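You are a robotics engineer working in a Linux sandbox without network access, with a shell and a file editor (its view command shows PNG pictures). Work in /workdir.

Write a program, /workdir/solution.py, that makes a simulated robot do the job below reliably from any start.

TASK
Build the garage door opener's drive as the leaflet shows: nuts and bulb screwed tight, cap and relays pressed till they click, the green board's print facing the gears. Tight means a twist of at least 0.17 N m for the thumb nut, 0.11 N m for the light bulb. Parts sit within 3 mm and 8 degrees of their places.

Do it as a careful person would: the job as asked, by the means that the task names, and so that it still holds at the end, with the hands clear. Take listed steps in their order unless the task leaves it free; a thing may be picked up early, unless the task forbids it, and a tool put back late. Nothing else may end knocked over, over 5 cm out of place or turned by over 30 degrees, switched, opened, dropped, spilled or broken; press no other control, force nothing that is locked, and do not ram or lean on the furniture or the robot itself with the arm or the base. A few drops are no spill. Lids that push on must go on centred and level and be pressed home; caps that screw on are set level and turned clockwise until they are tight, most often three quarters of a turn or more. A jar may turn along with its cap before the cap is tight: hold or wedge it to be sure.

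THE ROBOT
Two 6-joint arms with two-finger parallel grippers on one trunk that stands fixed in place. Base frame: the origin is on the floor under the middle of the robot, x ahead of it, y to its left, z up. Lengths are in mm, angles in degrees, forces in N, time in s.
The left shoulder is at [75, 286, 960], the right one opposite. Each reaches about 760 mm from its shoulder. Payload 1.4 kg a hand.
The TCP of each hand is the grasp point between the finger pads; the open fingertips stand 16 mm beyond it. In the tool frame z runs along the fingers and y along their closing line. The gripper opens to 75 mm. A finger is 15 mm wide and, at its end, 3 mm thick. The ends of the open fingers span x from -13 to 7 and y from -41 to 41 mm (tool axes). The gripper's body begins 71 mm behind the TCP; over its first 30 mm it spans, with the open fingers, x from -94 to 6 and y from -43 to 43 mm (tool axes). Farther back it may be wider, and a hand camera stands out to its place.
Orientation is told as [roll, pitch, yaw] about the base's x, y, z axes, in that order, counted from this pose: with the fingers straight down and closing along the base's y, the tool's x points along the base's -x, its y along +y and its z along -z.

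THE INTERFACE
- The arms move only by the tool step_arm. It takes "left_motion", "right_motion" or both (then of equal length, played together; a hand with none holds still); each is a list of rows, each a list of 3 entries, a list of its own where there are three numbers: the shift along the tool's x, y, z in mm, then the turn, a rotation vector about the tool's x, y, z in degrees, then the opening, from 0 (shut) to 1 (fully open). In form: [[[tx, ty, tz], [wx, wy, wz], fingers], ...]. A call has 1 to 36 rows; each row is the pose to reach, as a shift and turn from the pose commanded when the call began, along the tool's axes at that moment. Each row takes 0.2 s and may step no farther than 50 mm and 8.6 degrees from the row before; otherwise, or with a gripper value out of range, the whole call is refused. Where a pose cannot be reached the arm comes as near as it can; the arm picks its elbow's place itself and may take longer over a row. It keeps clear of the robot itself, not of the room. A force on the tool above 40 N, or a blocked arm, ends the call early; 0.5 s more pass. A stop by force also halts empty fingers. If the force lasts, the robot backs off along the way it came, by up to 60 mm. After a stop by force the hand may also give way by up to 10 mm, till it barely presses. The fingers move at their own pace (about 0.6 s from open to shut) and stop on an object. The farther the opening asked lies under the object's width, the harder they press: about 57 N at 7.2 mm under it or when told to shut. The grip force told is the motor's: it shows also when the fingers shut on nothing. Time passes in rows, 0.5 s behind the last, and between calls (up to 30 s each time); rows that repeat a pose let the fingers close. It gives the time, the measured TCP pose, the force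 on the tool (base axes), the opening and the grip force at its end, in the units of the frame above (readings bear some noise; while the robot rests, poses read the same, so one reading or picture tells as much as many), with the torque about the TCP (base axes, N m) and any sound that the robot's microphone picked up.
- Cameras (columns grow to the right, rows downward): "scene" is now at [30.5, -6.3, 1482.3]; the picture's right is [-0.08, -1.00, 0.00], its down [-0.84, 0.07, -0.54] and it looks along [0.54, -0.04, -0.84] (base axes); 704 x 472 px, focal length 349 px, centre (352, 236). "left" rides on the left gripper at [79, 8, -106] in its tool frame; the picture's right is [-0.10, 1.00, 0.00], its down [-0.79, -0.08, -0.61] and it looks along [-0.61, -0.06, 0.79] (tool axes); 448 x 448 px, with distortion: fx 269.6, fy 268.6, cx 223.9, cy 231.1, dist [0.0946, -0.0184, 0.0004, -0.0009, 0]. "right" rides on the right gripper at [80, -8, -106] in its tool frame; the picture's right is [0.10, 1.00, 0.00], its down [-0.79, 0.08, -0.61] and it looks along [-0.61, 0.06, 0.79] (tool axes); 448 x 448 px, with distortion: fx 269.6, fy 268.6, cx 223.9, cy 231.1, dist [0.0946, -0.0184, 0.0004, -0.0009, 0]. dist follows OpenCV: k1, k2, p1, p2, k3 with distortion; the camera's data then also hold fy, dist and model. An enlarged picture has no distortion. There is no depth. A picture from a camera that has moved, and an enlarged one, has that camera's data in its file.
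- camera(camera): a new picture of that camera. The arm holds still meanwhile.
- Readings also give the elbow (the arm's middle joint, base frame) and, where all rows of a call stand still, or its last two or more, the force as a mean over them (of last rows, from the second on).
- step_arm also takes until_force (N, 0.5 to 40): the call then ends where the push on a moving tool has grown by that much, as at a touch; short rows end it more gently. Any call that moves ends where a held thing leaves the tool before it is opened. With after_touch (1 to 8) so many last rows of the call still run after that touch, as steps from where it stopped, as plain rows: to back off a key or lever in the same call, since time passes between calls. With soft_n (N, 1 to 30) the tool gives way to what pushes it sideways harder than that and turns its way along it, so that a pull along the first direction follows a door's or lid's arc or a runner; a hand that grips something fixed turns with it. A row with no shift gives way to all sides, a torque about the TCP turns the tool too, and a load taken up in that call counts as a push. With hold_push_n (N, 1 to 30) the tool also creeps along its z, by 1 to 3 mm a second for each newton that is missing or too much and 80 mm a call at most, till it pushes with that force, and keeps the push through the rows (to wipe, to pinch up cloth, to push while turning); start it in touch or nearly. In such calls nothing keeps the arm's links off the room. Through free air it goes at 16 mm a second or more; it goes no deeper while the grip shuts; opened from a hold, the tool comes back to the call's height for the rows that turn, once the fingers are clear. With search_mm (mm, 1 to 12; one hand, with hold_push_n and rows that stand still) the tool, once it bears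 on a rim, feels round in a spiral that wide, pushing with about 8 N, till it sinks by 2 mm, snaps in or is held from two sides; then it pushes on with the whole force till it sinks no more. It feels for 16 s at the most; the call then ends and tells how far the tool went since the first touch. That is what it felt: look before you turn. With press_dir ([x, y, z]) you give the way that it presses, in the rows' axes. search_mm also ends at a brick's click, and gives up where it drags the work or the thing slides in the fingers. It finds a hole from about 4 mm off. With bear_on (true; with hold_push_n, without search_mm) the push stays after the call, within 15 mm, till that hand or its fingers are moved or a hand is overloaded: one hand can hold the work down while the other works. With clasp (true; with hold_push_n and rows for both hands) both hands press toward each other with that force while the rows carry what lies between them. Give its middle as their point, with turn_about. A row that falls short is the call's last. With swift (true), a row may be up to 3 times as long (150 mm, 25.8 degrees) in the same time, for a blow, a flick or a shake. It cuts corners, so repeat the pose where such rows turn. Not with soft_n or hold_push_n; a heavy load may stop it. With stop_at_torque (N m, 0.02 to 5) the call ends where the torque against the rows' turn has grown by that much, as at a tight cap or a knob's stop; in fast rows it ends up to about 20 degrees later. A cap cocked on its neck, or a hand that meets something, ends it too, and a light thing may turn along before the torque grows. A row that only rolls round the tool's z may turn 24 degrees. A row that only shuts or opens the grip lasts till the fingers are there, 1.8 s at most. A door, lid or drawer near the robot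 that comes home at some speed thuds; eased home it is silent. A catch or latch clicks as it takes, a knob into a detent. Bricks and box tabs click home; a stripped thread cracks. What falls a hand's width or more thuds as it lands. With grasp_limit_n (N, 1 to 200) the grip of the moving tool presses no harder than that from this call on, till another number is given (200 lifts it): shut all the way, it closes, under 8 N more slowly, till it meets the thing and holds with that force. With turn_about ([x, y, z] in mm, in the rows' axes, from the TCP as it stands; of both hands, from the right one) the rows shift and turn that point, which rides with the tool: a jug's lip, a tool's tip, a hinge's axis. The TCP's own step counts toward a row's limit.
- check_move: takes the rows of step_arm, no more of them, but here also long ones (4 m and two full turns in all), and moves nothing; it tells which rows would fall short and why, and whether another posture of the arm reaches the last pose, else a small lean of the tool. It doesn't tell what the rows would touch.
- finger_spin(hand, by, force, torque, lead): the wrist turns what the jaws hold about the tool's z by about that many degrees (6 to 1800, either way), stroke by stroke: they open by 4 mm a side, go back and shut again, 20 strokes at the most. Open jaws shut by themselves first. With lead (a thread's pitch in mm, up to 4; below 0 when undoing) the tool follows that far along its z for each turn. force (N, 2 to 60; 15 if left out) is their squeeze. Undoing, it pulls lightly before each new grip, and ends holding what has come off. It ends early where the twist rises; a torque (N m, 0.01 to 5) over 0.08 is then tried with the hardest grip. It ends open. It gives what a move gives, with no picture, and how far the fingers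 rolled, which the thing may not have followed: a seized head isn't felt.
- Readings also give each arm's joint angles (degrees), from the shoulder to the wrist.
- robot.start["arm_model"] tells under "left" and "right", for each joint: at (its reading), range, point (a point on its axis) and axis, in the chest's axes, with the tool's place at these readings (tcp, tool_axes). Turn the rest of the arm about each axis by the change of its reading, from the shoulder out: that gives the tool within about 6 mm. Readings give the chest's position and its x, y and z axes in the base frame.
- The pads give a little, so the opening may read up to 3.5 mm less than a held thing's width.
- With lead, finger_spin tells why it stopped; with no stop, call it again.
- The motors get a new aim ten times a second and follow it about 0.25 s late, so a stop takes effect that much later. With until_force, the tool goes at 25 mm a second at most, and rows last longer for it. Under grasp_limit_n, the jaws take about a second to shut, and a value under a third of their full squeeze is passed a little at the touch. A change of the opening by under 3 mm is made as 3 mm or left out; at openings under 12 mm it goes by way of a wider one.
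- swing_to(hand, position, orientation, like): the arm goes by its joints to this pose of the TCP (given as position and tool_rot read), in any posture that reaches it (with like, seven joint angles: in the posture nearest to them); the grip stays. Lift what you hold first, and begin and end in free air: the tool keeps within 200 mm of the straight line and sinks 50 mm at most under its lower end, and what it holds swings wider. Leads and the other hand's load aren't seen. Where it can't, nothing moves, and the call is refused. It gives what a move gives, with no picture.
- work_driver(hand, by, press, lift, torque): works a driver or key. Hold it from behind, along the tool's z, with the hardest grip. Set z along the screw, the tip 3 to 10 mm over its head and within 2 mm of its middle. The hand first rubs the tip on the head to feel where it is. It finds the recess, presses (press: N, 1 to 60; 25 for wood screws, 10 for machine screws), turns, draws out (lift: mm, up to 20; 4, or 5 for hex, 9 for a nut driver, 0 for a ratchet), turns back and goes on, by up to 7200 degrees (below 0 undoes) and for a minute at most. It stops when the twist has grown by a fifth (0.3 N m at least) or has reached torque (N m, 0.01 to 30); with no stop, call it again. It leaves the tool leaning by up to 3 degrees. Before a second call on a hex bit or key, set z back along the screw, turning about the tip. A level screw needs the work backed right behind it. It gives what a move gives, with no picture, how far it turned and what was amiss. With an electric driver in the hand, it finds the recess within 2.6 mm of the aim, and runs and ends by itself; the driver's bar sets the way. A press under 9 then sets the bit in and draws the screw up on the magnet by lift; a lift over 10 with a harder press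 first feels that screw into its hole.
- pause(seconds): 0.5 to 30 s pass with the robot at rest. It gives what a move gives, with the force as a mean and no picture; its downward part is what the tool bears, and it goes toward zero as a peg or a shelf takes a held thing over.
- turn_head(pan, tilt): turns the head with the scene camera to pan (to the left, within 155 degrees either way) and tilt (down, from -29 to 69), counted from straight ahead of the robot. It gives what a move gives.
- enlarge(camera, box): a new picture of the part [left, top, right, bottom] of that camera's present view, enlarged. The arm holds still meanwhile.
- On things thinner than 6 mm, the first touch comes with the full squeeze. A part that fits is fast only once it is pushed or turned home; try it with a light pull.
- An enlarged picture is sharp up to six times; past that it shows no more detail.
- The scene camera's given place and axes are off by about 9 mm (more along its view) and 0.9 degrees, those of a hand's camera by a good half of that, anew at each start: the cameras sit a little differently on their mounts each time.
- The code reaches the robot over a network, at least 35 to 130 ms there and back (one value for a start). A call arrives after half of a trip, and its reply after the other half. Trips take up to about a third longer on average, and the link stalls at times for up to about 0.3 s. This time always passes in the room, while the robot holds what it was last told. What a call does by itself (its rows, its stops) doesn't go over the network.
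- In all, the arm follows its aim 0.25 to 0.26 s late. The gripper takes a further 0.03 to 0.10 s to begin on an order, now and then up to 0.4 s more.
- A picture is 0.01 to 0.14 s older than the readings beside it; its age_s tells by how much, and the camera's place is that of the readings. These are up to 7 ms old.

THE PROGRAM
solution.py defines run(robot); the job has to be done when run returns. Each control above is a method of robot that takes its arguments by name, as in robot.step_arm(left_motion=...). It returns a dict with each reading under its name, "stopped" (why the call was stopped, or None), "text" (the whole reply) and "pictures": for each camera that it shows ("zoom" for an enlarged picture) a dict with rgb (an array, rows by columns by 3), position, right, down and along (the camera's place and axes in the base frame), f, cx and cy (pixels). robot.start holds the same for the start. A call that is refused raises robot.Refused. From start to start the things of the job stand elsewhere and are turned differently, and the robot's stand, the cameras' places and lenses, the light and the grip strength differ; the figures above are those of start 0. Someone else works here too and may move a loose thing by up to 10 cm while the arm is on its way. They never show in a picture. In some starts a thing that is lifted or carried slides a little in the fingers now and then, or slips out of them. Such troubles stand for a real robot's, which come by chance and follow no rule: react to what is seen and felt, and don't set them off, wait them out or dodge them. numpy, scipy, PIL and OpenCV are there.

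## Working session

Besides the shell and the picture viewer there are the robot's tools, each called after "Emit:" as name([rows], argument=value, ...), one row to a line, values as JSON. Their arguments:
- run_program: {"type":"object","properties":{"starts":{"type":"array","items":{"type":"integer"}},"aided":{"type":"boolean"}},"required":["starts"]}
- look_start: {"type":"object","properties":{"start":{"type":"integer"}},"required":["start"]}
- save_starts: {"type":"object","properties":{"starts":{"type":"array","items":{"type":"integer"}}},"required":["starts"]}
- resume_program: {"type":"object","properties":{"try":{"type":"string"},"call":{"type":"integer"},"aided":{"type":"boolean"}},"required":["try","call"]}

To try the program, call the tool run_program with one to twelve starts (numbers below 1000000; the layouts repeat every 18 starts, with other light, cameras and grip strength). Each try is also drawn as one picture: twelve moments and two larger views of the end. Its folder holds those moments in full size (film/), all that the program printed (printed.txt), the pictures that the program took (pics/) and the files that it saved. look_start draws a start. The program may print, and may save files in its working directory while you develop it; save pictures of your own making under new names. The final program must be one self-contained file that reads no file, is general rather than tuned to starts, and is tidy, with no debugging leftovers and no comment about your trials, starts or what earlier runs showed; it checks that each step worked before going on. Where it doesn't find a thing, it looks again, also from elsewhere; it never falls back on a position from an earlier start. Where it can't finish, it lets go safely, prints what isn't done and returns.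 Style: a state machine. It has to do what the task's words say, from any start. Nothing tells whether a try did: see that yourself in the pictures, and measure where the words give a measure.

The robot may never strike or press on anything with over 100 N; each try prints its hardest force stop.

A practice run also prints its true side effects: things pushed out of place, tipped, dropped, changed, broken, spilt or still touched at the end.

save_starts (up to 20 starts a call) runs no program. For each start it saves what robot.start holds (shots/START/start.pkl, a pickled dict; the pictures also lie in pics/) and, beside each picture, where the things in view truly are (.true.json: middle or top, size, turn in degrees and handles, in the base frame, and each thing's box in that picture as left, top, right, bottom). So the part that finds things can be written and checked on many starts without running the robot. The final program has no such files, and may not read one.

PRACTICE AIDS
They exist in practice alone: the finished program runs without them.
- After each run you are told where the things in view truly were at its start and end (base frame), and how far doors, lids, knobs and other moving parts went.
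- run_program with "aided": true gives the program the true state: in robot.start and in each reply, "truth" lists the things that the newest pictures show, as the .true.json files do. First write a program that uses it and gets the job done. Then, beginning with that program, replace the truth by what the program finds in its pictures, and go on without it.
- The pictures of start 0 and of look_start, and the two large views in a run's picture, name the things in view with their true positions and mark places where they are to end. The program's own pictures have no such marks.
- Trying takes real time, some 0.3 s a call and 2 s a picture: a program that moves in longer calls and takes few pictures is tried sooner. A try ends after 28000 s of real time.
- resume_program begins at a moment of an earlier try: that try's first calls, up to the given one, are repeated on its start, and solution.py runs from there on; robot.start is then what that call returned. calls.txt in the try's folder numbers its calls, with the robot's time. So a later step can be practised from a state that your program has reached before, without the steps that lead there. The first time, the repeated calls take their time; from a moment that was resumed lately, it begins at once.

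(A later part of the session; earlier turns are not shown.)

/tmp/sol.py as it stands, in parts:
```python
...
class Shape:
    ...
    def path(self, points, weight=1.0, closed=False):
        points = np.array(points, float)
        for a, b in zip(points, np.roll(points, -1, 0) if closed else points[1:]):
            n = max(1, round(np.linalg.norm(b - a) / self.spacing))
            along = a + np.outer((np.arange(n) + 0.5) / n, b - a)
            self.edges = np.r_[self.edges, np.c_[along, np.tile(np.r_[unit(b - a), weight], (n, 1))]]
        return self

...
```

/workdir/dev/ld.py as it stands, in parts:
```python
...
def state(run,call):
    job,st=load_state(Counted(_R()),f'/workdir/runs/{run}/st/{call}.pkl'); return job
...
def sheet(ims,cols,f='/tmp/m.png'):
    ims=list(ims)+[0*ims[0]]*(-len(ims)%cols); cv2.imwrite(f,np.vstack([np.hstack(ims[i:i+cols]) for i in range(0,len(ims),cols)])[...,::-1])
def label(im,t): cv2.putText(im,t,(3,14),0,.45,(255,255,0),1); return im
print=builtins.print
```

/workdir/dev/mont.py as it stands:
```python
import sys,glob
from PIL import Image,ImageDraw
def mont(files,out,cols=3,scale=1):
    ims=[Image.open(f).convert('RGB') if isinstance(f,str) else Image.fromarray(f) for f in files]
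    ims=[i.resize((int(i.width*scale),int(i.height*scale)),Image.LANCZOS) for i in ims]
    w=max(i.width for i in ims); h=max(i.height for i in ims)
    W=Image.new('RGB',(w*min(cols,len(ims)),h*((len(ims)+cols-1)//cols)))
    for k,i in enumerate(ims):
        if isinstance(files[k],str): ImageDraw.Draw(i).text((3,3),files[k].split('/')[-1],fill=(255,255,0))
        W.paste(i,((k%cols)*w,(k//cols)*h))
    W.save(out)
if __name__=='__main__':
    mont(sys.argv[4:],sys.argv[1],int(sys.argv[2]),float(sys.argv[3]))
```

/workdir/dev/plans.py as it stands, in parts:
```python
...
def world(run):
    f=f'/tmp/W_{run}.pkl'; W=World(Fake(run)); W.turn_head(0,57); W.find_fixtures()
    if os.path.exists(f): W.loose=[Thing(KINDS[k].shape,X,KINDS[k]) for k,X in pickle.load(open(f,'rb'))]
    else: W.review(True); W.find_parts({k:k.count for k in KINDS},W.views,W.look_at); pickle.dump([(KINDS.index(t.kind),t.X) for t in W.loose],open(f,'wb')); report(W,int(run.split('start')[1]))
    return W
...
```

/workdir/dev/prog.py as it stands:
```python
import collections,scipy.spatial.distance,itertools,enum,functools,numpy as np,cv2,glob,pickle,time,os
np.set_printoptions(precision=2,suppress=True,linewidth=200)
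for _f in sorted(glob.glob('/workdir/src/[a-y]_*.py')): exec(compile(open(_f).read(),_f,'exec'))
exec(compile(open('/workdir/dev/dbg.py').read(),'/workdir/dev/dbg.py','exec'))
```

```bash
cd /workdir; sed -n '/^class Kind/,$p' src/d_things.py; cat dev/dbg.py
```

```text
class Kind:
    """A kind of part. It may rest on a flat surface or lean on something. A grip is its azimuth, the width
    there, its point or height on the axis, and a cost. The part fits its place after any turn by spin, and its
    edges repeat after a turn by pitch."""
    face = EZ

    def __init__(self, name, colour, count, shape, grips, rests=EITHER_END, leans=LEANING, spin=15, pitch=0,
                 reversible=False, squeeze=200):
        self.name, self.colour, self.count, self.shape, self.grips = name, colour, count, shape, grips
        self.rests, self.leans, self.pitch, self.reversible, self.squeeze = rests, leans, pitch, reversible, squeeze
        self.round = spin < 90
        self.spins = self.spin(np.arange(0, 360, spin))
        skin = np.concatenate(list(shape.hulls()))
        self.height, self.width = skin[:, 2].max(), 2 * norm(skin[:, :2]).max()
        self.middle = EZ * self.height / 2
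        self.skin = shape.edges[::max(1, len(shape.edges) // 120), :3]

    @property
    def flip(self):
        return pose(turns(0, 180), 2 * self.middle)

    @staticmethod
    def spin(degrees):
        return pose(turns(2, degrees))

    def at(self, R, middle):
        """The pose with this orientation and this middle."""
        return pose(R, middle - R @ self.middle)

    def slant(self, view, X):
        """The cosine of the angle at which the part's face is seen."""
        return unit(apply(inv(X), view.T[:3, 3]) - self.middle) @ self.face

    def telling(self, view, X):
        """How surely a picture shows that the part is this way round (up to 1) or the other (down to -1)."""
        return np.clip((abs(self.slant(view, X)) - 0.15) / 0.45, 0, 1)

    def ways(self, X):
        """The poses that come to the same."""
        return np.array([X, X @ self.flip][:1 + self.reversible])

    def sightings(self, poses, view, stiffness, reach, others):
        """Like search, also trying the teeth at other turns."""
        reaches = (10, 7, 5, 3) if view.steady else (16, 11, 7, 5, 3)
        matches = search(self.shape, poses, view, stiffness, reach, others, best=4, reaches=reaches)
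        if self.pitch:
            poses = [match.X @ self.spin(self.pitch * k / 4) for match in matches[:2] for k in range(4)]
            matches += search(self.shape, poses, view, stiffness, 4, others, reaches=reaches[-4:])
        return sorted(matches, key=lambda match: -match.evidence)


class Marked(Kind):
    """A part whose outline is much the same either way round; only a mark on its face tells."""

    def telling(self, view, X):
        weight, facing = super().telling(view, X), self.slant(view, X) > 0
        if weight == 0:
            return 0.0
        shown = np.clip(self.mark(view, X if facing else X @ self.flip), -0.8, 1)
        debug('mark', self.slant(view, X), shown)
        return weight * (shown if facing else -shown)


class Board(Marked):
    """The printed side carries pieces that are not green."""
    face = -EY
    PIECES = np.array([[(x, -7.6, z) for x in (11, 14, 17) for z in (12, 15, 18)]])
    PLAIN = np.array([[(x, -0.8, z) for x in (-12, -4, 4) for z in (35.5, 37.5, 39.5)]])

    @property
    def flip(self):
        return self.spin(180)

    def mark(self, view, X):
        redness = view.tones()[..., 0].copy()
        pieces, plain = (np.median(view.sample(redness, apply(X, grid))) for grid in (self.PIECES, self.PLAIN))
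        return (pieces - plain - 0.15) / 0.1


class Relay(Marked):
    """The top carries a label with a fine rim."""
    LABEL = np.array([6.5, 9.0])

    def mark(self, view, X):
        top, axes = apply(X, 2 * self.middle), X[:3, :2].T
        near, grain, far = np.array([
            [line_contrast(view, top + side * self.LABEL[k] * axes[k], (self.LABEL[1 - k] - 2) * axes[1 - k], axes[k])
             for k in (0, 1)] for side in (-1, 0, 1)])
        debug('label', np.sort([*near, *far]) * 100, grain * 100)
        return 2 * np.log(np.sort([*near, *far])[2] / (0.012 + 1.5 * grain.mean()) + 1e-3)


class Capacitor(Marked):
    """The top carries pins; the bottom is smooth."""
    DISC = np.array([[(x, y, 61.3) for x in np.arange(-15, 15.1, 0.5)] for y in np.arange(-15, 15.1, 0.5)])

    @property
    def flip(self):
        return pose(turns(0, 180), 61 * EZ)

    def mark(self, view, X):
        tones = view.sample(view.tones(), apply(X, self.DISC)) * (2, 2, 1)
        detail = norm(cv2.GaussianBlur(tones, (0, 0), 1) - cv2.GaussianBlur(tones, (0, 0), 3))
        return 2 * np.log(np.percentile(detail[norm(self.DISC[..., :2]) < 10.5], 97) / 0.07 + 1e-3)


def turned_part(profile, bore=0.0, mouths=(), spacing=1.2):
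    shape = Shape(spacing).lathe(profile, bore=bore)
    for radius, height in mouths:
        shape.ring(height * EZ, radius)
    return shape


def gear_shape(count, root, tip, rim, hub, height, bore):
    hub = turned_part([(hub, rim, 0.6), (hub, height, 1)], bore, [(bore + 0.1, 0), (bore + 0.1, height)])
    return hub.teeth(count, root, tip, 0, rim, bore)


def plate_shape():
    shape = Shape(1.5).box((-59, -16, 0), (59, 16, 5))
    for (x, radius), z in itertools.product(((-44.1, 4.7), (0, 10), (44.1, 4.7)), (0, 5)):
        shape.ring((x, 0, z), radius)
    return shape


def board_shape():
    shape = Shape(1.5).box((-30, -0.8, 0), (30, 0.8, 56))
    shape.box((7, -7.6, 7.5), (21, -0.8, 21.2), 0.8).box((-19, -3.5, 9), (3, -0.8, 19), 0.4)
    shape.box((-19, -2.5, 24.7), (-9, -0.8, 31.6), 0.4).tube((12.8, -0.8, 28.6), 4, 3.6, 0, -EY)
    shape.path([(-14.4, -0.9, 49.4), (-14.4, -0.9, 42.5), (-9.4, -0.9, 42.5)])
    return shape.path([(6.3, -0.9, 49.4), (6.3, -0.9, 42.5)])


def bulb_shape():
    neck = [(9.6, 0, 0.7), (13.2, 3.7, 0), (13.2, 21.9, 0.7), (15.86, 32, 0), (19.5, 41.8, 0)]
    return turned_part(neck, spacing=1.5).ball(53.07, 22.5, -30)


BUSHING = Kind(
    'bushing', 'orange', 2,
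    turned_part([(9, 0, 1), (9.5, 0.5, 0.5), (9.5, 12.5, 0.6), (13, 12.5, 1), (13, 16.6, 0.5), (12.5, 17.1, 1)], 6.5,
                [(7.15, 0), (7.35, 17.1)]),
    [(0, 26, 16, 0), (0, 26, 18.5, 1), (0, 19, 2, 1), (0, 19, -0.5, 2)], EITHER_END + tilts((74, 18)))
SHAFT = Kind(
    'shaft', 'light', 1,
    turned_part([(4.9, 0, 1.5), (6, 1.1, 0.5), (6, 20.4, 0.5), (9, 20.4, 1), (9, 30.4, 1), (6, 30.4, 1), (6, 102.5, 1),
                 (4.45, 104, 1.5)], spacing=1.5),
    [(0, 12, 80, 0), (0, 12, 94, 0.5), (0, 12, 48, 1)], tilts((0, 1), (92, 36)), tilts((6, 4), (82, 24)))
DRIVE_GEAR = Kind(
    'drive gear', 'light', 1, gear_shape(32, 26.1, 29, 14.1, 12.5, 28.1, 6.4),
    [(0, 25, 26.5, 0), (0, 25, 28.5, 1), (0, 58, 3, 4)], leans=tilts((19, 12), (90, 12), (145, 12)), pitch=11.25)
LIMIT_GEAR = Kind(
    'limit gear', 'orange', 1, gear_shape(18, 14.1, 17, 10, 8.5, 21.8, 4.25),
    [(0, 17, 22.5, 0), (0, 34, 11, 3), (0, 34, 1, 4)], pitch=20)
SPROCKET = Kind(
    'sprocket', 'dark', 1, gear_shape(8, 14.1, 20, 4.1, 10.8, 16, 6.55), [(0, 21.6, 17, 0), (0, 40, -1, 6)], pitch=45)
SPACER = Kind(
    'spacer', 'dark', 2, turned_part([(7.95, 0, 1), (7.95, 70, 1)], 4.4, [(4.4, 0), (4.4, 70)], 1.5),
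    [(0, 16, 60, 0), (0, 16, 45, 1), (0, 16, 20, 2)], tilts((0, 1), (90, 30)), tilts((78, 24)), reversible=True)
PLATE = Kind(
    'plate', 'blue', 1, plate_shape(), [(0, 32, 5, 0), (0, 32, 7, 1), (0, 32, (-42, 0, 5), 8), (0, 32, (42, 0, 5), 8)], yawed(7.5, 180), yawed(15, 360, turns(1, 7)),
    spin=180, reversible=True)
NUT = Kind(
    'thumb nut', 'light', 2,
    turned_part([(8, 0, 1), (8, 4, 0.6)], 4.3, [(5, 0), (4.6, 14)]).teeth(24, 11.5, 12.5, 4, 14, 4.3, pointed=True),
    [(0, 25, 12.5, 0), (0, 25, 16, 1.5), (0, 25, 3, 1.5)], EITHER_END + tilts((90, 18)), pitch=15)
CAP = Kind(
    'cap', 'red', 1, turned_part([(10, 0, 1), (10, 9, 0.5), (10, 11.5, 1), (8, 13.55, 1)], mouths=[(6.3, 0)]),
    [(0, 20, 13, 0), (0, 20, 15.5, 1.5), (0, 20, 1, 0.5), (0, 20, -2, 2)], EITHER_END + tilts((90, 18)))
BOARD = Board(
    'board', 'green', 1, board_shape(),
    [(azimuth, 60, height, cost) for azimuth in (90, 270) for height, cost in ((47, 0), (53, 1.5), (36, 1), (15, 3))]
    + [(azimuth, 1.6, (x, 0, 50), 2 + abs(x) / 10) for azimuth in (0, 180) for x in (-18, 0, 18)],
    yawed(12, 360), yawed(20, 360, turns(0, -90)), spin=360)
CAPACITOR = Capacitor(
    'capacitor', 'light', 1,
    turned_part([(16, 0, 1), (17.5, 1.5, 1), (17.5, 59.3, 0.7), (16.3, 60, 0), (16.3, 61.3, 1)], spacing=1.5).tube(
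        61.3 * EZ, 8, 0.1, widest=8),
    [(0, 35, 48, 0), (0, 35, 32, 0.5), (0, 35, 16, 1)], tilts((0, 1), (90, 30)), tilts((20, 8), (74, 20), (106, 20)))
RELAY = Relay(
    'relay', 'yellow', 2, Shape().bevelled_box((-10, -13, 0), (10, 13, 30), 1.2),
    [(azimuth, width, height, cost) for azimuth, width in ((0, 26), (90, 20))
     for height, cost in ((23, 0), (28, 1), (7, 0.5), (2, 1.5))],
    yawed(15, 180, turns(1, 90), turns(0, 90), np.eye(3)),
    yawed(20, 360, turns(1, 66), turns(0, 25) @ turns(1, 90)), spin=180)
BULB = Kind(
    'bulb', 'light', 1, bulb_shape(), [(0, 45, 53, 0), (0, 26.4, 12, 2)], tilts((0, 1), (79, 30)),
    tilts((10, 5), (66, 16), (92, 16)), squeeze=25)
KINDS = [PLATE, BOARD, RELAY, CAP, LIMIT_GEAR, BUSHING, DRIVE_GEAR, BULB, CAPACITOR, SPACER, SPROCKET, SHAFT, NUT]


class Step:
    """A part and its seat in the chassis. The fit is close from entry mm over the seat on, and from clear mm up
    the part can move sideways. One that is pressed (with click N at most) or screwed home first comes to rest so
    high. A hidden seat lies behind the gears for the camera of the hand that brings the part."""

    def __init__(self, name, kind, at, height, entry, clear=0.0, rest=0.0, click=0, thread=None, hidden=False):
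        self.name, self.kind, self.seat, self.hidden = name, kind, pose(at=(*at, height)), hidden
        self.entry, self.clear, self.rest, self.click, self.thread = entry, max(clear, entry), rest, click, thread


Thread = collections.namedtuple('Thread', 'lead tight squeeze')     # mm a turn, N m, N
NUT_THREAD, BULB_THREAD = Thread(1.25, 0.17, 44), Thread(3.6, 0.11, 14)
STEPS = [
    Step('lower bushing', BUSHING, BOSS, 12.0, 12.3),
    Step('shaft', SHAFT, BOSS, 8.8, 20.4),
    Step('limit gear', LIMIT_GEAR, STUB, 39.7, 24.2),
    Step('drive gear', DRIVE_GEAR, BOSS, 39.5, 73.3),
    Step('first spacer', SPACER, STUDS[0], FLOOR, 90.2),
    Step('second spacer', SPACER, STUDS[1], FLOOR, 90.2),
    Step('plate', PLATE, BOSS, 76.8, 20.2, clear=36.0),
    Step('upper bushing', BUSHING, BOSS, 69.3, 43.5),
    Step('first thumb nut', NUT, STUDS[0], 81.8, 15.2, rest=8.0, thread=NUT_THREAD),
    Step('second thumb nut', NUT, STUDS[1], 81.8, 15.2, rest=8.0, thread=NUT_THREAD),
    Step('sprocket', SPROCKET, BOSS, 86.4, 26.4),
    Step('cap', CAP, BOSS, 102.5, 10.3, rest=4.0, click=17),
    Step('board', BOARD, np.mean(GUIDES, 0), FLOOR, 25.8, hidden=True),
    Step('capacitor', CAPACITOR, CUP, FLOOR, 19.0),
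    Step('first relay', RELAY, RELAY_SOCKETS[0], 15.4, 6.2, rest=2.0, click=27),
    Step('second relay', RELAY, RELAY_SOCKETS[1], 15.4, 6.2, rest=2.0, click=27),
    Step('bulb', BULB, SOCKET, 16.4, 18.8, rest=9.5, thread=BULB_THREAD, hidden=True),
]


# ---------------------------------------------------------------------------------------------
# The hand, in the tool's axes
# ---------------------------------------------------------------------------------------------
FULLY_OPEN = 75.0
FINGER = np.array([  # z, the back edge's x, and how far the inner and outer face lie beyond the pad
    (16, -4, 0.5, 2.5), (14.5, -6.3, 0.15, 2.75), (-13, -30.2, 1.1, 7.8), (-45, -56, 3, 21.3), (-65, -72, 3, 27.5)])
FINGER_FRONT = 6.5
FINGERTIP = np.array([4.0, 0.0, 16.0])


def finger_section(z):
    return [np.interp(-z, -FINGER[:, 0], column) for column in FINGER[:, 1:].T]


def finger_outline():
    """Edges of the open fingers as the hand's camera sees them."""
    shape = Shape(1.0)
    for side in (-1, 1):
        def corners(*points):
            return [(x, side * (FULLY_OPEN / 2 + y), z) for x, y, z in points]
        shape.path(corners(*[(FINGER_FRONT, outer, z) for z, _, _, outer in FINGER[1:]]))
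        shape.path(corners((-6.3, 0.15, 14.5), (-36.75, 1.4, -20.5)))
        shape.path(corners((5, 0.75, 16), (-4, 0.55, 16)), 3)
        shape.path(corners((FINGER_FRONT, 0.3, 0), (FINGER_FRONT, 3.05, -45)), 0.3)
    return shape


def finger_solids(gap):
    """What hides things from the hand's camera."""
    shape = Shape().box((-100, -70, -100), (8, 70, -60), 0)
    levels = [16.5, 9, 0, -12, -26, -42, -60]
    for side, (far, near) in itertools.product((-1, 1), zip(levels, levels[1:])):
        back, _, outer = finger_section(near)
        low, high = sorted([side * (gap / 2 + 0.6), side * (gap / 2 + outer + 1)])
        shape.box((back - 0.5, low, near), (FINGER_FRONT + 0.5, high, far), 0)
    return shape


def hand_solids(gap):
    """What hides things from other cameras."""
    return finger_solids(gap).box((68, -18, -128), (94, 18, -100), 0).tube((-44, 0, -290), 190, 48)


def hand_spheres(gap, shut=None, margin=0.0):
    """Spheres that cover fingers, gripper, camera and wrist: rows of x, y, z and radius. The fingertips may be
    covered at a second gap as well, and the body with a margin."""
    rows = [(x, y, -88, 22) for x in (-76, -44, -12) for y in (-40, 0, 40)]
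    rows += [(-44, 0, -130, 45), (-44, 0, -180, 45), (-44, 0, -240, 52), (84, 0, -112, 26), (45, 0, -125, 18)]
    for side, z in itertools.product((-1, 1), (14.5, 10, 4.5, -2, -10, -20, -33, -48, -63)):
        back, inner, outer = finger_section(z)
        radius = max(1.5, (outer - inner) / 2)
        count = int(np.clip((FINGER_FRONT - back) / (2.2 * radius), 3, 5))
        for x in np.linspace(back + 0.8 * radius, FINGER_FRONT - 0.8 * radius, count):
            rows.append((x, side * (gap / 2 + inner + radius), z, radius))
            if shut is not None and z > 5:
                rows.append((x, side * (shut / 2 + inner + radius), z, radius))
    rows = np.array(rows)
    rows[:, 3] += np.interp(rows[:, 2], (-90, -20), (margin, 0))
    return rows
# debugging hooks (development only)
_log=open('log.txt','a',buffering=1); _n=[0]; _print=print; _job=[None]
def fmt(x):
    if isinstance(x,np.ndarray): return '['+' '.join(f'{a:.1f}' if abs(x).max()>1.001 else f'{a:.2f}' for a in x.ravel())+']'
    return f'{x:.2f}' if isinstance(x,(float,np.floating)) else str(x)
def debug(*a): _log.write('   '+' '.join(map(fmt,a))+'\n')
def print(*a): debug('!!',*a); _print(*map(fmt,a))
T0=time.time(); LIMIT=[1800]
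class Late(Exception): pass
def debug_state(job,state):
    if time.time()-T0>LIMIT[0]: raise Late()
    _job[0]=job; _log.write(f"{state.name} {job.step.name if job.step else ''} t={max(h.reply['clock'] for h in job.hands):.0f} call={getattr(job.world.robot,'n',0)} cpu={time.process_time():.0f}\n")
    if state.name in('NEXT','INSPECT','CARRY','SCREW'): save_state(job,state)
def overlay(view,shape,X,others=()):
    im=view.rgb.copy(); _,uv,n,w=seen_edges(shape,X,view,others,most=3000)
    for u in uv: cv2.circle(im,tuple(np.rint(u*8).astype(int)),5,(255,0,255),-1,cv2.LINE_AA,3)
    return im
def snap(tag,view,im,data):
    _n[0]+=1; os.makedirs('dbg',exist_ok=True); cv2.putText(im,f'{_n[0]} {tag}',(3,14),0,.5,(0,255,255),1,cv2.LINE_AA)
    cv2.imwrite(f'dbg/{_n[0]:03d}.jpg',im[...,::-1]); pickle.dump(dict(tag=tag,pic=getattr(_job[0].world.robot,'npic',0),T=view.T,**data),open(f'dbg/{_n[0]:03d}.pkl','wb')); return _n[0]
def debug_sight(hand,kind,view,match,X):
    n=snap(f'{kind.name} {match.score:.2f}',view,overlay(view,kind.shape,match.X,hand.in_the_way()),dict(kind=kind.name,X=match.X,X0=X,tool=hand.tool,gap=hand.gap,score=match.score,held=hand.held is not None))
    debug(f'#{n} sight',hand.side[0],match.score,int(match.count),apply(match.X,kind.middle)-apply(X,kind.middle),'turn',round(float(angle(match.X[:3,2],X[:3,2])),1))
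def debug_bearings(hand,view,match,d):
    n=snap(f'chassis {match.score:.2f}',view,overlay(view,CHASSIS,match.X,hand.in_the_way()),dict(X=match.X,q=hand.q,tool=hand.tool,gap=hand.gap))
    debug(f'#{n} bearings',hand.side[0],match.score,int(match.count),d)
def debug_watch(hand,kind,view,match,X,others):
    n=snap(f'watch {match.score:.2f}',view,overlay(view,kind.shape,match.X,others),dict(kind=kind.name,X=match.X,X0=X,tool=hand.tool,gap=hand.gap))
    debug(f'#{n} watch',hand.side[0],match.score,int(match.count),difference(match.X,X))
class Counted:
    def __init__(s,robot,n=0): s.r=robot; s.n=n; s.npic=0; s.start=robot.start; s.Refused=robot.Refused
    def __getattr__(s,k):
        f=getattr(s.r,k)
        def g(**a):
            s.n+=1; r=f(**a)
            if k in('enlarge','camera'): s.npic=s.n
            extra=[l for l in r['text'].splitlines() if not l.startswith(('clock','left','right','chest','head pan'))] if k in('step_arm','swing_to','finger_spin','pause') else []
            extra=[l for l in extra if not l.startswith('stops so far')]
            if extra: debug('TEXT',' / '.join(extra)[:300])
            return r
        return g
class _P(pickle.Pickler):
    def persistent_id(s,o):
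        if isinstance(o,Counted): return 'robot'
        if isinstance(o,Kind): return ('k',KINDS.index(o))
        if isinstance(o,Step): return ('s',STEPS.index(o))
        if isinstance(o,Plan): return 'plan'
        if isinstance(o,Shape):
            for i,k in enumerate(KINDS):
                if k.shape is o: return ('h',i)
            if o is CHASSIS: return 'chassis'
def save_state(job,state):
    os.makedirs('st',exist_ok=True)
    cam=job.world.camera; cam.fields={}; cam.soft=None
    with open(f'st/{job.world.robot.n}.pkl','wb') as f: _P(f).dump(({k:v for k,v in job.__dict__.items() if not callable(v)},state.name))
def load_state(robot,path):
    class U(pickle.Unpickler):
        def persistent_load(s,p):
            if p=='robot': return robot
            if p=='plan': return None
            if p=='chassis': return CHASSIS
            return {'k':lambda i:KINDS[i],'s':lambda i:STEPS[i],'h':lambda i:KINDS[i].shape}[p[0]](p[1])
    d,state=U(open(path,'rb')).load(); job=Job.__new__(Job); job.__dict__.update(d); robot.n=int(os.path.basename(path)[:-4])
    job.__dict__.setdefault('turned',0.0)
    for v in job.world.views: v.wood=job.world.wood
    for h in job.hands:
        e=h.calibration.errors
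        if len(e)==15: h.calibration.errors=np.r_[e[:9],0,0,e[9:]]
    if job.step: job.plan=Plan(job.world,job.hands,job.step)
    return job,State[state]
def debug_found(kind,found):
    m=max([f[0] for f in found],default=0)
    if m<.85 or getattr(_job[0],'step',None): debug('found',kind.name,np.array([f[0] for f in found]+[0]),*([max(found,key=lambda f:f[0])[1][:3,3]] if found else []))
def debug_follow(hand,q):
    if abs(hand.q-q).max()>1: debug('lag',hand.side[0],hand.q-q)
def dev_run(robot,only=None,resume=None,skip=True,limit=1800,troubles=2):
    "runs the job; a failed step is skipped so that later ones get tried"
    global print
    LIMIT[0]=limit; Job.TROUBLES_PER_STEP=troubles; R=Counted(robot); out=[]; print=lambda *a:(debug('!!',*a),out.append(' '.join(map(fmt,a))))
    if resume: job,state=load_state(R,resume)
    else: job,state=Job(R),State.SURVEY
    _job[0]=job; nxt=job.next; failed=[]
    def next_():
        while only and job.todo and not only(job.todo[0]):
            st=job.todo.pop(0); job.skipped=getattr(job,'skipped',[])+[st]
        return nxt()
    job.next=next_; job.missing=lambda:collections.Counter(s.kind for s in job.todo+getattr(job,'skipped',[]))-collections.Counter(t.kind for t in job.world.loose)
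    try:
        while True:
            job.run(state)
            if not(skip and job.todo and job.step): break
            failed.append(job.todo.pop(0).name); state=State.NEXT
            if STEPS.index(job.step)<8: job.todo=[s for s in job.todo if STEPS.index(s)>11]
    except Late: debug('LATE'); _print('late at',job.step.name)
    except Exception:
        import traceback; debug(traceback.format_exc()); _print(traceback.format_exc()[-500:])
    _print('failed:',failed,'troubles:',len([o for o in out if ': ' in o and 'not done' not in o]))
def debug_search(world,view,kind):
    im=view.rgb.copy(); im[view.free==0]//=3
    for t in world.loose:
        if t.kind is kind:
            for u in seen_edges(t.shape,t.X,view,most=3000)[1]: cv2.circle(im,tuple(np.rint(u*8).astype(int)),5,(255,0,255),-1,cv2.LINE_AA,3)
    n=snap(f'search {kind.name}',view,im,dict(kind=kind.name,wood=view.wood)); debug(f'#{n} search',view.wood,world.wood,[t.middle.round() for t in world.loose if t.kind is kind])
```

```bash
cd /workdir; cat > dev/opts.py <<'E'
def OPTS(s): return dict(only=None,limit=12000,troubles=4)
E
cd dev; export OMP_NUM_THREADS=1; python mont.py /tmp/m.png 4 0.8 ../runs/017_start34/dbg/{094,095,096,098,099,101,102,104}.jpg; grep -n "#9[3-9] \|#10[0-4] " ../runs/017_start34/log.txt; sed -n '/^def search/,/^def polished/p' ../src/c_vision.py | head -80
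```

```text
282:   #93 sight r 0.89 255 [0.11 0.55 -0.66] turn 0.60
291:   #94 search [0.16 0.32] [0.17 0.30] [array([535., 404., 743.])]
293:   #95 sight l 0.80 218 [0.2 0.4 -1.3] turn 11.00
295:   #96 sight l 0.35 208 [-0.80 0.59 0.21] turn 0.20
301:   #97 sight l 0.81 207 [0.2 -2.3 -0.8] turn 0.20
303:   #98 sight l 0.70 208 [-0.6 2.1 0.4] turn 0.40
305:   #99 sight l 0.08 220 [-4.0 -4.8 7.1] turn 3.80
311:   #100 sight l 0.81 207 [0.2 -1.6 -0.2] turn 0.30
313:   #101 sight l 0.74 208 [-0.5 1.7 0.1] turn 0.20
315:   #102 sight l 0.13 216 [6.8 3.6 3.2] turn 1.70
321:   #103 sight l 0.81 206 [0.4 -2.2 -0.1] turn 0.30
323:   #104 sight l 0.75 208 [-0.5 2.1 0.2] turn 0.30
def search(shape, poses, view, stiffness, reach, others=(), best=3, turning=False, reaches=(10, 7, 5, 3)):
    """Fits, the best first, of a shape that lies in about one of these poses."""
    matches = [fit(shape, X, [view], X, stiffness, reaches, others)
               for _, X in roughly(shape, poses, view, reach, others, turning)[:best]]
    return sorted(matches, key=lambda match: -match.score) or [Match(poses[0])]


def polished(shape, match, view, stiffness, shifts, others=()):
```

View /tmp/m.png

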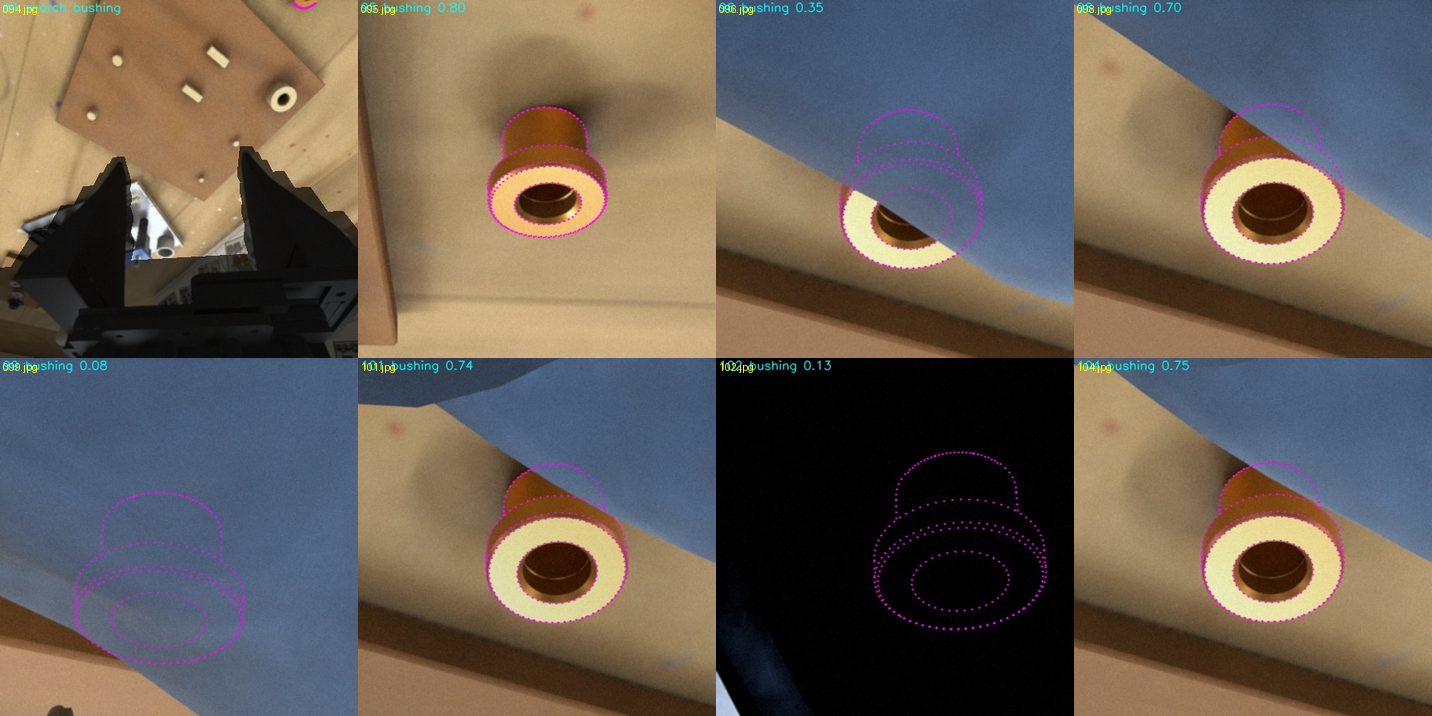

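```bash
cd /workdir/dev; export OMP_NUM_THREADS=1; ls ../runs/017_start34/ ../runs/017_start34/film; python - <<'E'
from ld import *
import glob
fs=sorted(int(os.path.basename(f)[:-4]) for f in glob.glob('/workdir/runs/017_start34/st/*.pkl'))
print(fs)
j=state('017_start34',fs[0])
for c in j.world.clutter: print(c.bounds+c.X[:3,3])
print({k:t.X[:3,3] for k,t in j.world.trays.items()})
P=sorted(glob.glob('/workdir/runs/017_start34/pics/*'))[:30]
print(P[:30])
E
```

```text
../runs/017_start34/:
calls.txt
dbg
film
film.png
log.txt
pics
printed.txt
solution.py
st

../runs/017_start34/film:
00_0s.png
01_38s.png
02_89s.png
03_142s.png
04_201s.png
05_321s.png
06_444s.png
07_691s.png
08_812s.png
09_955s.png
10_1182s.png
11_1376s.png
[43, 64, 80, 96, 97, 113, 131, 132, 148, 166, 167, 180, 197, 198, 214, 232, 233, 250, 268, 269, 291, 308, 325, 326, 330, 331, 371, 442, 460, 463, 480, 483, 486, 503, 539, 555, 571, 586, 587, 614, 631, 632, 644, 661, 677, 678, 705, 723, 738, 739, 755, 772, 773, 793, 874, 916]
[[500.3  535.45 729.76]
 [614.16 650.1  865.76]]
{'left': array([501.03, 254.95, 731.  ]), 'right': array([ 492.35, -316.99,  729.72])}
['/workdir/runs/017_start34/pics/000_left.json', '/workdir/runs/017_start34/pics/000_left.png', '/workdir/runs/017_start34/pics/000_right.json', '/workdir/runs/017_start34/pics/000_right.png', '/workdir/runs/017_start34/pics/000_scene.json', '/workdir/runs/017_start34/pics/000_scene.png', '/workdir/runs/017_start34/pics/004_scene.json', '/workdir/runs/017_start34/pics/004_scene.png', '/workdir/runs/017_start34/pics/005_zoom.json', '/workdir/runs/017_start34/pics/005_zoom.png', '/workdir/runs/017_start34/pics/006_zoom.json', '/workdir/runs/017_start34/pics/006_zoom.png', '/workdir/runs/017_start34/pics/007_zoom.json', '/workdir/runs/017_start34/pics/007_zoom.png',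 '/workdir/runs/017_start34/pics/008_zoom.json', '/workdir/runs/017_start34/pics/008_zoom.png', '/workdir/runs/017_start34/pics/009_zoom.json', '/workdir/runs/017_start34/pics/009_zoom.png', '/workdir/runs/017_start34/pics/010_zoom.json', '/workdir/runs/017_start34/pics/010_zoom.png', '/workdir/runs/017_start34/pics/011_zoom.json', '/workdir/runs/017_start34/pics/011_zoom.png', '/workdir/runs/017_start34/pics/012_zoom.json', '/workdir/runs/017_start34/pics/012_zoom.png', '/workdir/runs/017_start34/pics/013_zoom.json', '/workdir/runs/017_start34/pics/013_zoom.png', '/workdir/runs/017_start34/pics/014_zoom.json', '/workdir/runs/017_start34/pics/014_zoom.png', '/workdir/runs/017_start34/pics/015_zoom.json', '/workdir/runs/017_start34/pics/015_zoom.png']
```

```bash
cd /workdir/dev; export OMP_NUM_THREADS=1; R=../runs/017_start34; python mont.py /tmp/m.png 2 1.0 $R/pics/004_scene.png $R/film/05_321s.png $R/film/06_444s.png $R/film/11_1376s.png; cat $R/printed.txt | tail
```

```text
failed: ['upper bushing', 'board'] troubles: 10
```

View /tmp/m.png

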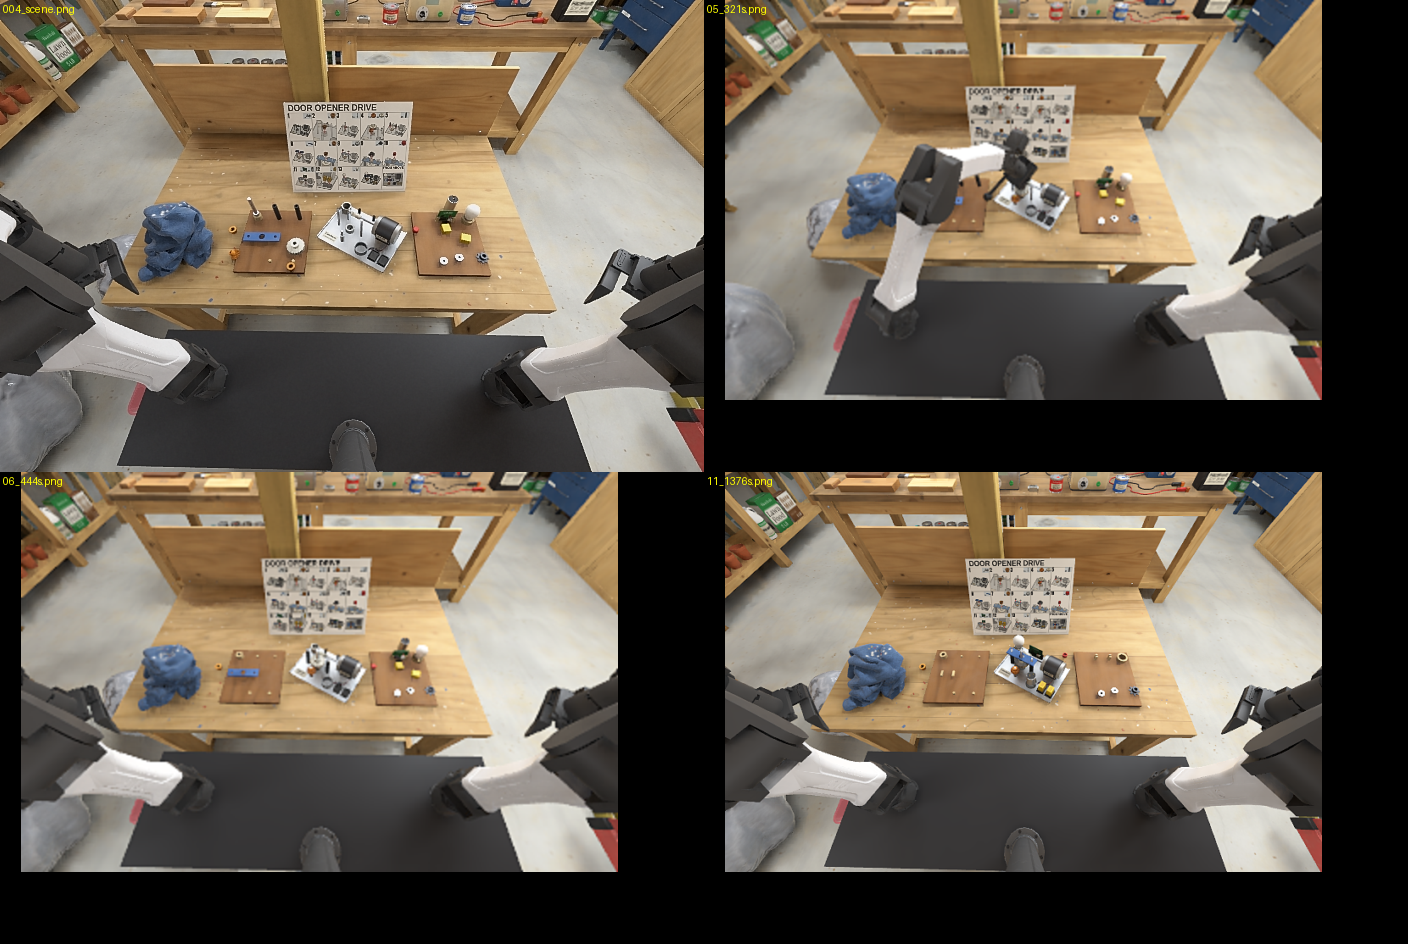

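```bash
cd /workdir/dev; export OMP_NUM_THREADS=1; python - <<'E'
from ld import *
import glob
ims=[]
runs={}
for d in sorted(glob.glob('/workdir/runs/0*_start*')):
    s=int(d.split('start')[-1].split('_')[0])
    if os.path.exists(d+'/pics/004_scene.png') and os.path.exists(d+'/st') and int(os.path.basename(d)[:3])>=12: runs[s%18]=d
print({k:os.path.basename(v) for k,v in sorted(runs.items())})
for k in range(18):
    d=runs.get(k)
    if d is None: d=glob.glob(f'/workdir/runs/0[01][81]_start{k}')[0]
    f=sorted(glob.glob(d+'/pics/*_scene.png'))[1]
    im=np.array(Image.open(f).convert('RGB'))[110:340,60:660]
    ims.append(label(cv2.resize(im,(480,184),interpolation=cv2.INTER_AREA),str(k)))
sheet(ims,3)
E
```

```text
{0: '014_start18', 1: '014_start19', 2: '014_start20', 3: '017_start21', 4: '017_start22', 5: '017_start23', 6: '014_start24', 7: '017_start25', 8: '017_start26', 9: '014_start27', 10: '014_start28', 11: '017_start29', 12: '014_start30', 13: '017_start31', 14: '017_start32', 15: '014_start33', 16: '017_start34', 17: '017_start35'}
```

View /tmp/m.png

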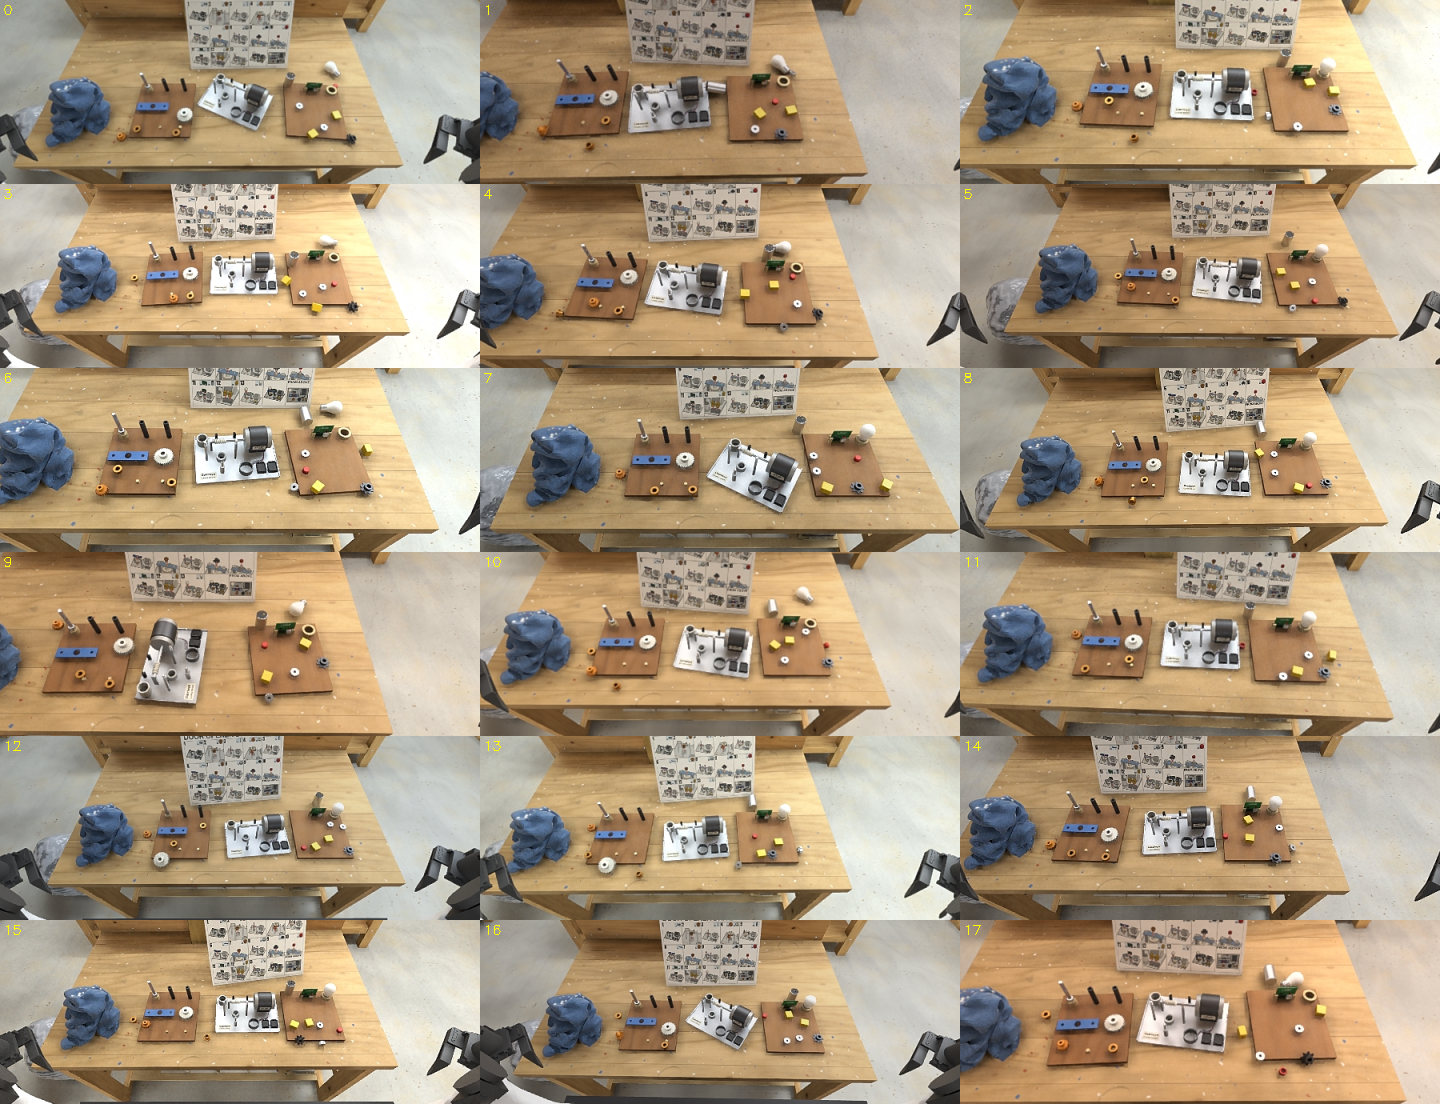

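```bash
cd /workdir/dev; export OMP_NUM_THREADS=1; sed -n '/^class View/,/^def seen_edges/p' ../src/c_vision.py; sed -n '/^class Shape/,$p' ../src/b_shape.py | grep -n "def \|\"\"\"" 
```

```text
class View:
    """A picture without distortion, the camera's pose T, the pixels that are free to be used, and the hue that the
    bench's wood has in this camera."""

    def __init__(self, picture, steady=True, wood=None):
        self.rgb, self.steady, self.wood = np.asarray(picture['rgb']), steady, wood
        self.f, self.centre = picture['f'], np.array([picture['cx'], picture['cy']]) - 0.5
        along = unit(picture['along'])
        right = unit(cross(picture['down'], along))
        self.T = pose(np.c_[right, cross(along, right), along], picture['position'])
        self.soft = cv2.GaussianBlur(cv2.transform(self.rgb.astype(np.float32), CHANNELS), (0, 0), 0.7)
        self.free = np.ones(self.rgb.shape[:2], np.uint8)
        self.glare = cv2.erode(np.uint8(self.rgb.min(2) > 244), np.ones((5, 5), np.uint8))
        self.fields = {}

    def project(self, points):
        local = (points - self.T[:3, 3]) @ self.T[:3, :3]
        return local[..., :2] / np.maximum(local[..., 2:], 1) * self.f + self.centre

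    def ray(self, uv):
        uv = (np.asarray(uv, float) - self.centre) / self.f
        return unit(np.concatenate([uv, np.ones_like(uv[..., :1])], -1) @ self.T[:3, :3].T)

    def on_level(self, uv, z):
        ray = self.ray(uv)
        return self.T[:3, 3] + ray * ((z - self.T[2, 3]) / np.minimum(ray[..., 2:], -0.05))

    def shows(self, uv, border=3):
        inside = np.all((uv > border) & (uv < np.array(self.free.shape[::-1]) - 1 - border), 1)
        inside[inside] = self.free[uv[inside, 1].astype(int), uv[inside, 0].astype(int)] > 0
        return inside

    def scale(self, point):
        """Pixels for each millimetre at that point."""
        return self.f / max((point - self.T[:3, 3]) @ self.T[:3, 2], 20)

    def scale_on_level(self, z):
        return self.scale(self.on_level(self.pixels()[self.free > 0].mean(0), z))

    def sample(self, image, points):
        """An image of this view's size, read where a grid of points shows."""
        uv = self.project(points).astype(np.float32)
        return cv2.remap(image, uv[..., 0], uv[..., 1], cv2.INTER_LINEAR)

    def pixels(self):
        return np.dstack(np.indices(self.free.shape)[::-1])

    def silhouette(self, shape, X, grow=0):
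        mask = np.zeros_like(self.free)
        for points in shape.hulls():
            corners = np.rint(self.project(apply(X, points)).clip(-9999, 9999)).astype(np.int32)
            cv2.fillConvexPoly(mask, cv2.convexHull(corners), 1)
        return cv2.dilate(mask, np.ones((2 * grow + 1, 2 * grow + 1), np.uint8))

    def tones(self):
        """Logarithms of red over green, of green over blue, and of the brightness."""
        r, g, b = np.moveaxis(np.log(cv2.GaussianBlur(self.rgb.astype(np.float32), (0, 0), 0.8) + 8), 2, 0)
        return np.dstack([r - g, g - b, (r + g + b) / 3])

    def colours(self):
        """Masks of the parts' colours, judged against the wood's."""
        tones = self.tones()
        a, b, light = np.moveaxis(tones - np.float32([*self.wood, np.percentile(tones[..., 2], 70)]), 2, 0)
        yellow = (b - 1.8 * a > 0.33) & (a > -0.25) & (b > 0.05)
        red, green, blue = a - b > 0.55, (a < -0.3) & (b > -0.15), b < -0.55
        grey = (b < -0.14) & ~(red | green | blue)
        return dict(yellow=yellow, red=red, green=green, blue=blue, light=grey & (light > -0.65),
                    dark=grey & (light < -0.6), orange=(a + b > 0.3 - 0.25 * light) & (b > 0.12) & ~yellow)

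    def edge_field(self, blur):
        """Edge directions as doubled angles, so that parallel edges add up and crossing ones cancel."""
        if blur not in self.fields:
            gx, gy = (cv2.Sobel(self.soft, cv2.CV_32F, *order, scale=1 / 8) for order in ((1, 0), (0, 1)))
            xx, yy, xy = (gx * gx).sum(2), (gy * gy).sum(2), (gx * gy).sum(2)
            faint = (0.035 * (self.soft[..., 0] + 40)) ** 2
            field = np.dstack([xx - yy, 2 * xy]) * (self.free / (xx + yy + faint))[..., None]
            self.fields[blur] = cv2.GaussianBlur(field, (0, 0), blur) * np.float32(np.sqrt(1 + blur ** 2 / 1.5))
        return self.fields[blur]

    def edges_across(self, uv, normal, reach):
        """The offsets and strengths of the four best edges along each normal."""
        steps = np.arange(-reach - 2, reach + 3, dtype=np.float32)
        strip = 0
        for side in (-1.3, 0, 1.3):
            x = uv[:, :1] + steps * normal[:, :1] + side * normal[:, 1:]
            y = uv[:, 1:] + steps * normal[:, 1:] - side * normal[:, :1]
            strip = strip + cv2.remap(self.soft, x.astype(np.float32), y.astype(np.float32), cv2.INTER_LINEAR,
                                      borderMode=cv2.BORDER_REPLICATE) / 3
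        slope = np.sqrt(np.sum((strip[:, 2:] - strip[:, :-2]) ** 2, 2)) / 2
        before, here, after = slope[:, :-2], slope[:, 1:-1], slope[:, 2:]
        offset = steps[2:-2] + 0.5 * (after - before) / np.maximum(2 * here - before - after, 1e-6)
        faint = 0.03 * (strip[:, 2:-2, 0] + 40)
        strength = np.where((here > before) & (here >= after), here ** 2 / (here ** 2 + faint ** 2), 0)
        best = np.argsort(-strength * (1 + here / 500), 1)[:, :4]
        return np.clip(np.take_along_axis(offset, best, 1), -99, 99), np.take_along_axis(strength, best, 1)


def seen_edges(shape, X, view, others=(), most=900):
2:    def __init__(self, spacing=1.2):
10:    def path(self, points, weight=1.0, closed=False):
18:    def ring(self, centre, radius, axis=EZ, weight=1.0):
26:    def lathe(self, profile, at=(0, 0, 0), axis=EZ, bore=0.0):
27:        """A turned body. The profile lists (radius, height, weight of the edge there), upward."""
41:    def ball(self, height, radius, lowest):
42:        """A globe on the z axis, above the given latitude."""
50:    def tube(self, foot, length, outer, inner=0.0, axis=EZ, widest=0.0):
54:    def teeth(self, count, root, tip, low, high, bore, pointed=False):
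66:    def box(self, low, high, weight=1.0):
76:    def bevelled_box(self, low, high, bevel):
84:    def outline(self, eye):
85:        """Points, tangents and weights of all edges for an eye at this place, hidden or not."""
101:    def hulls(self):
102:        """For each solid, points whose convex hull it is."""
111:    def hides(self, points, eye, grow=-0.12):
112:        """Which points the solids, grown by so much, hide from the eye."""
140:    def distance(self, points):
141:        """How far each point is from the nearest solid; bores count as filled."""
```

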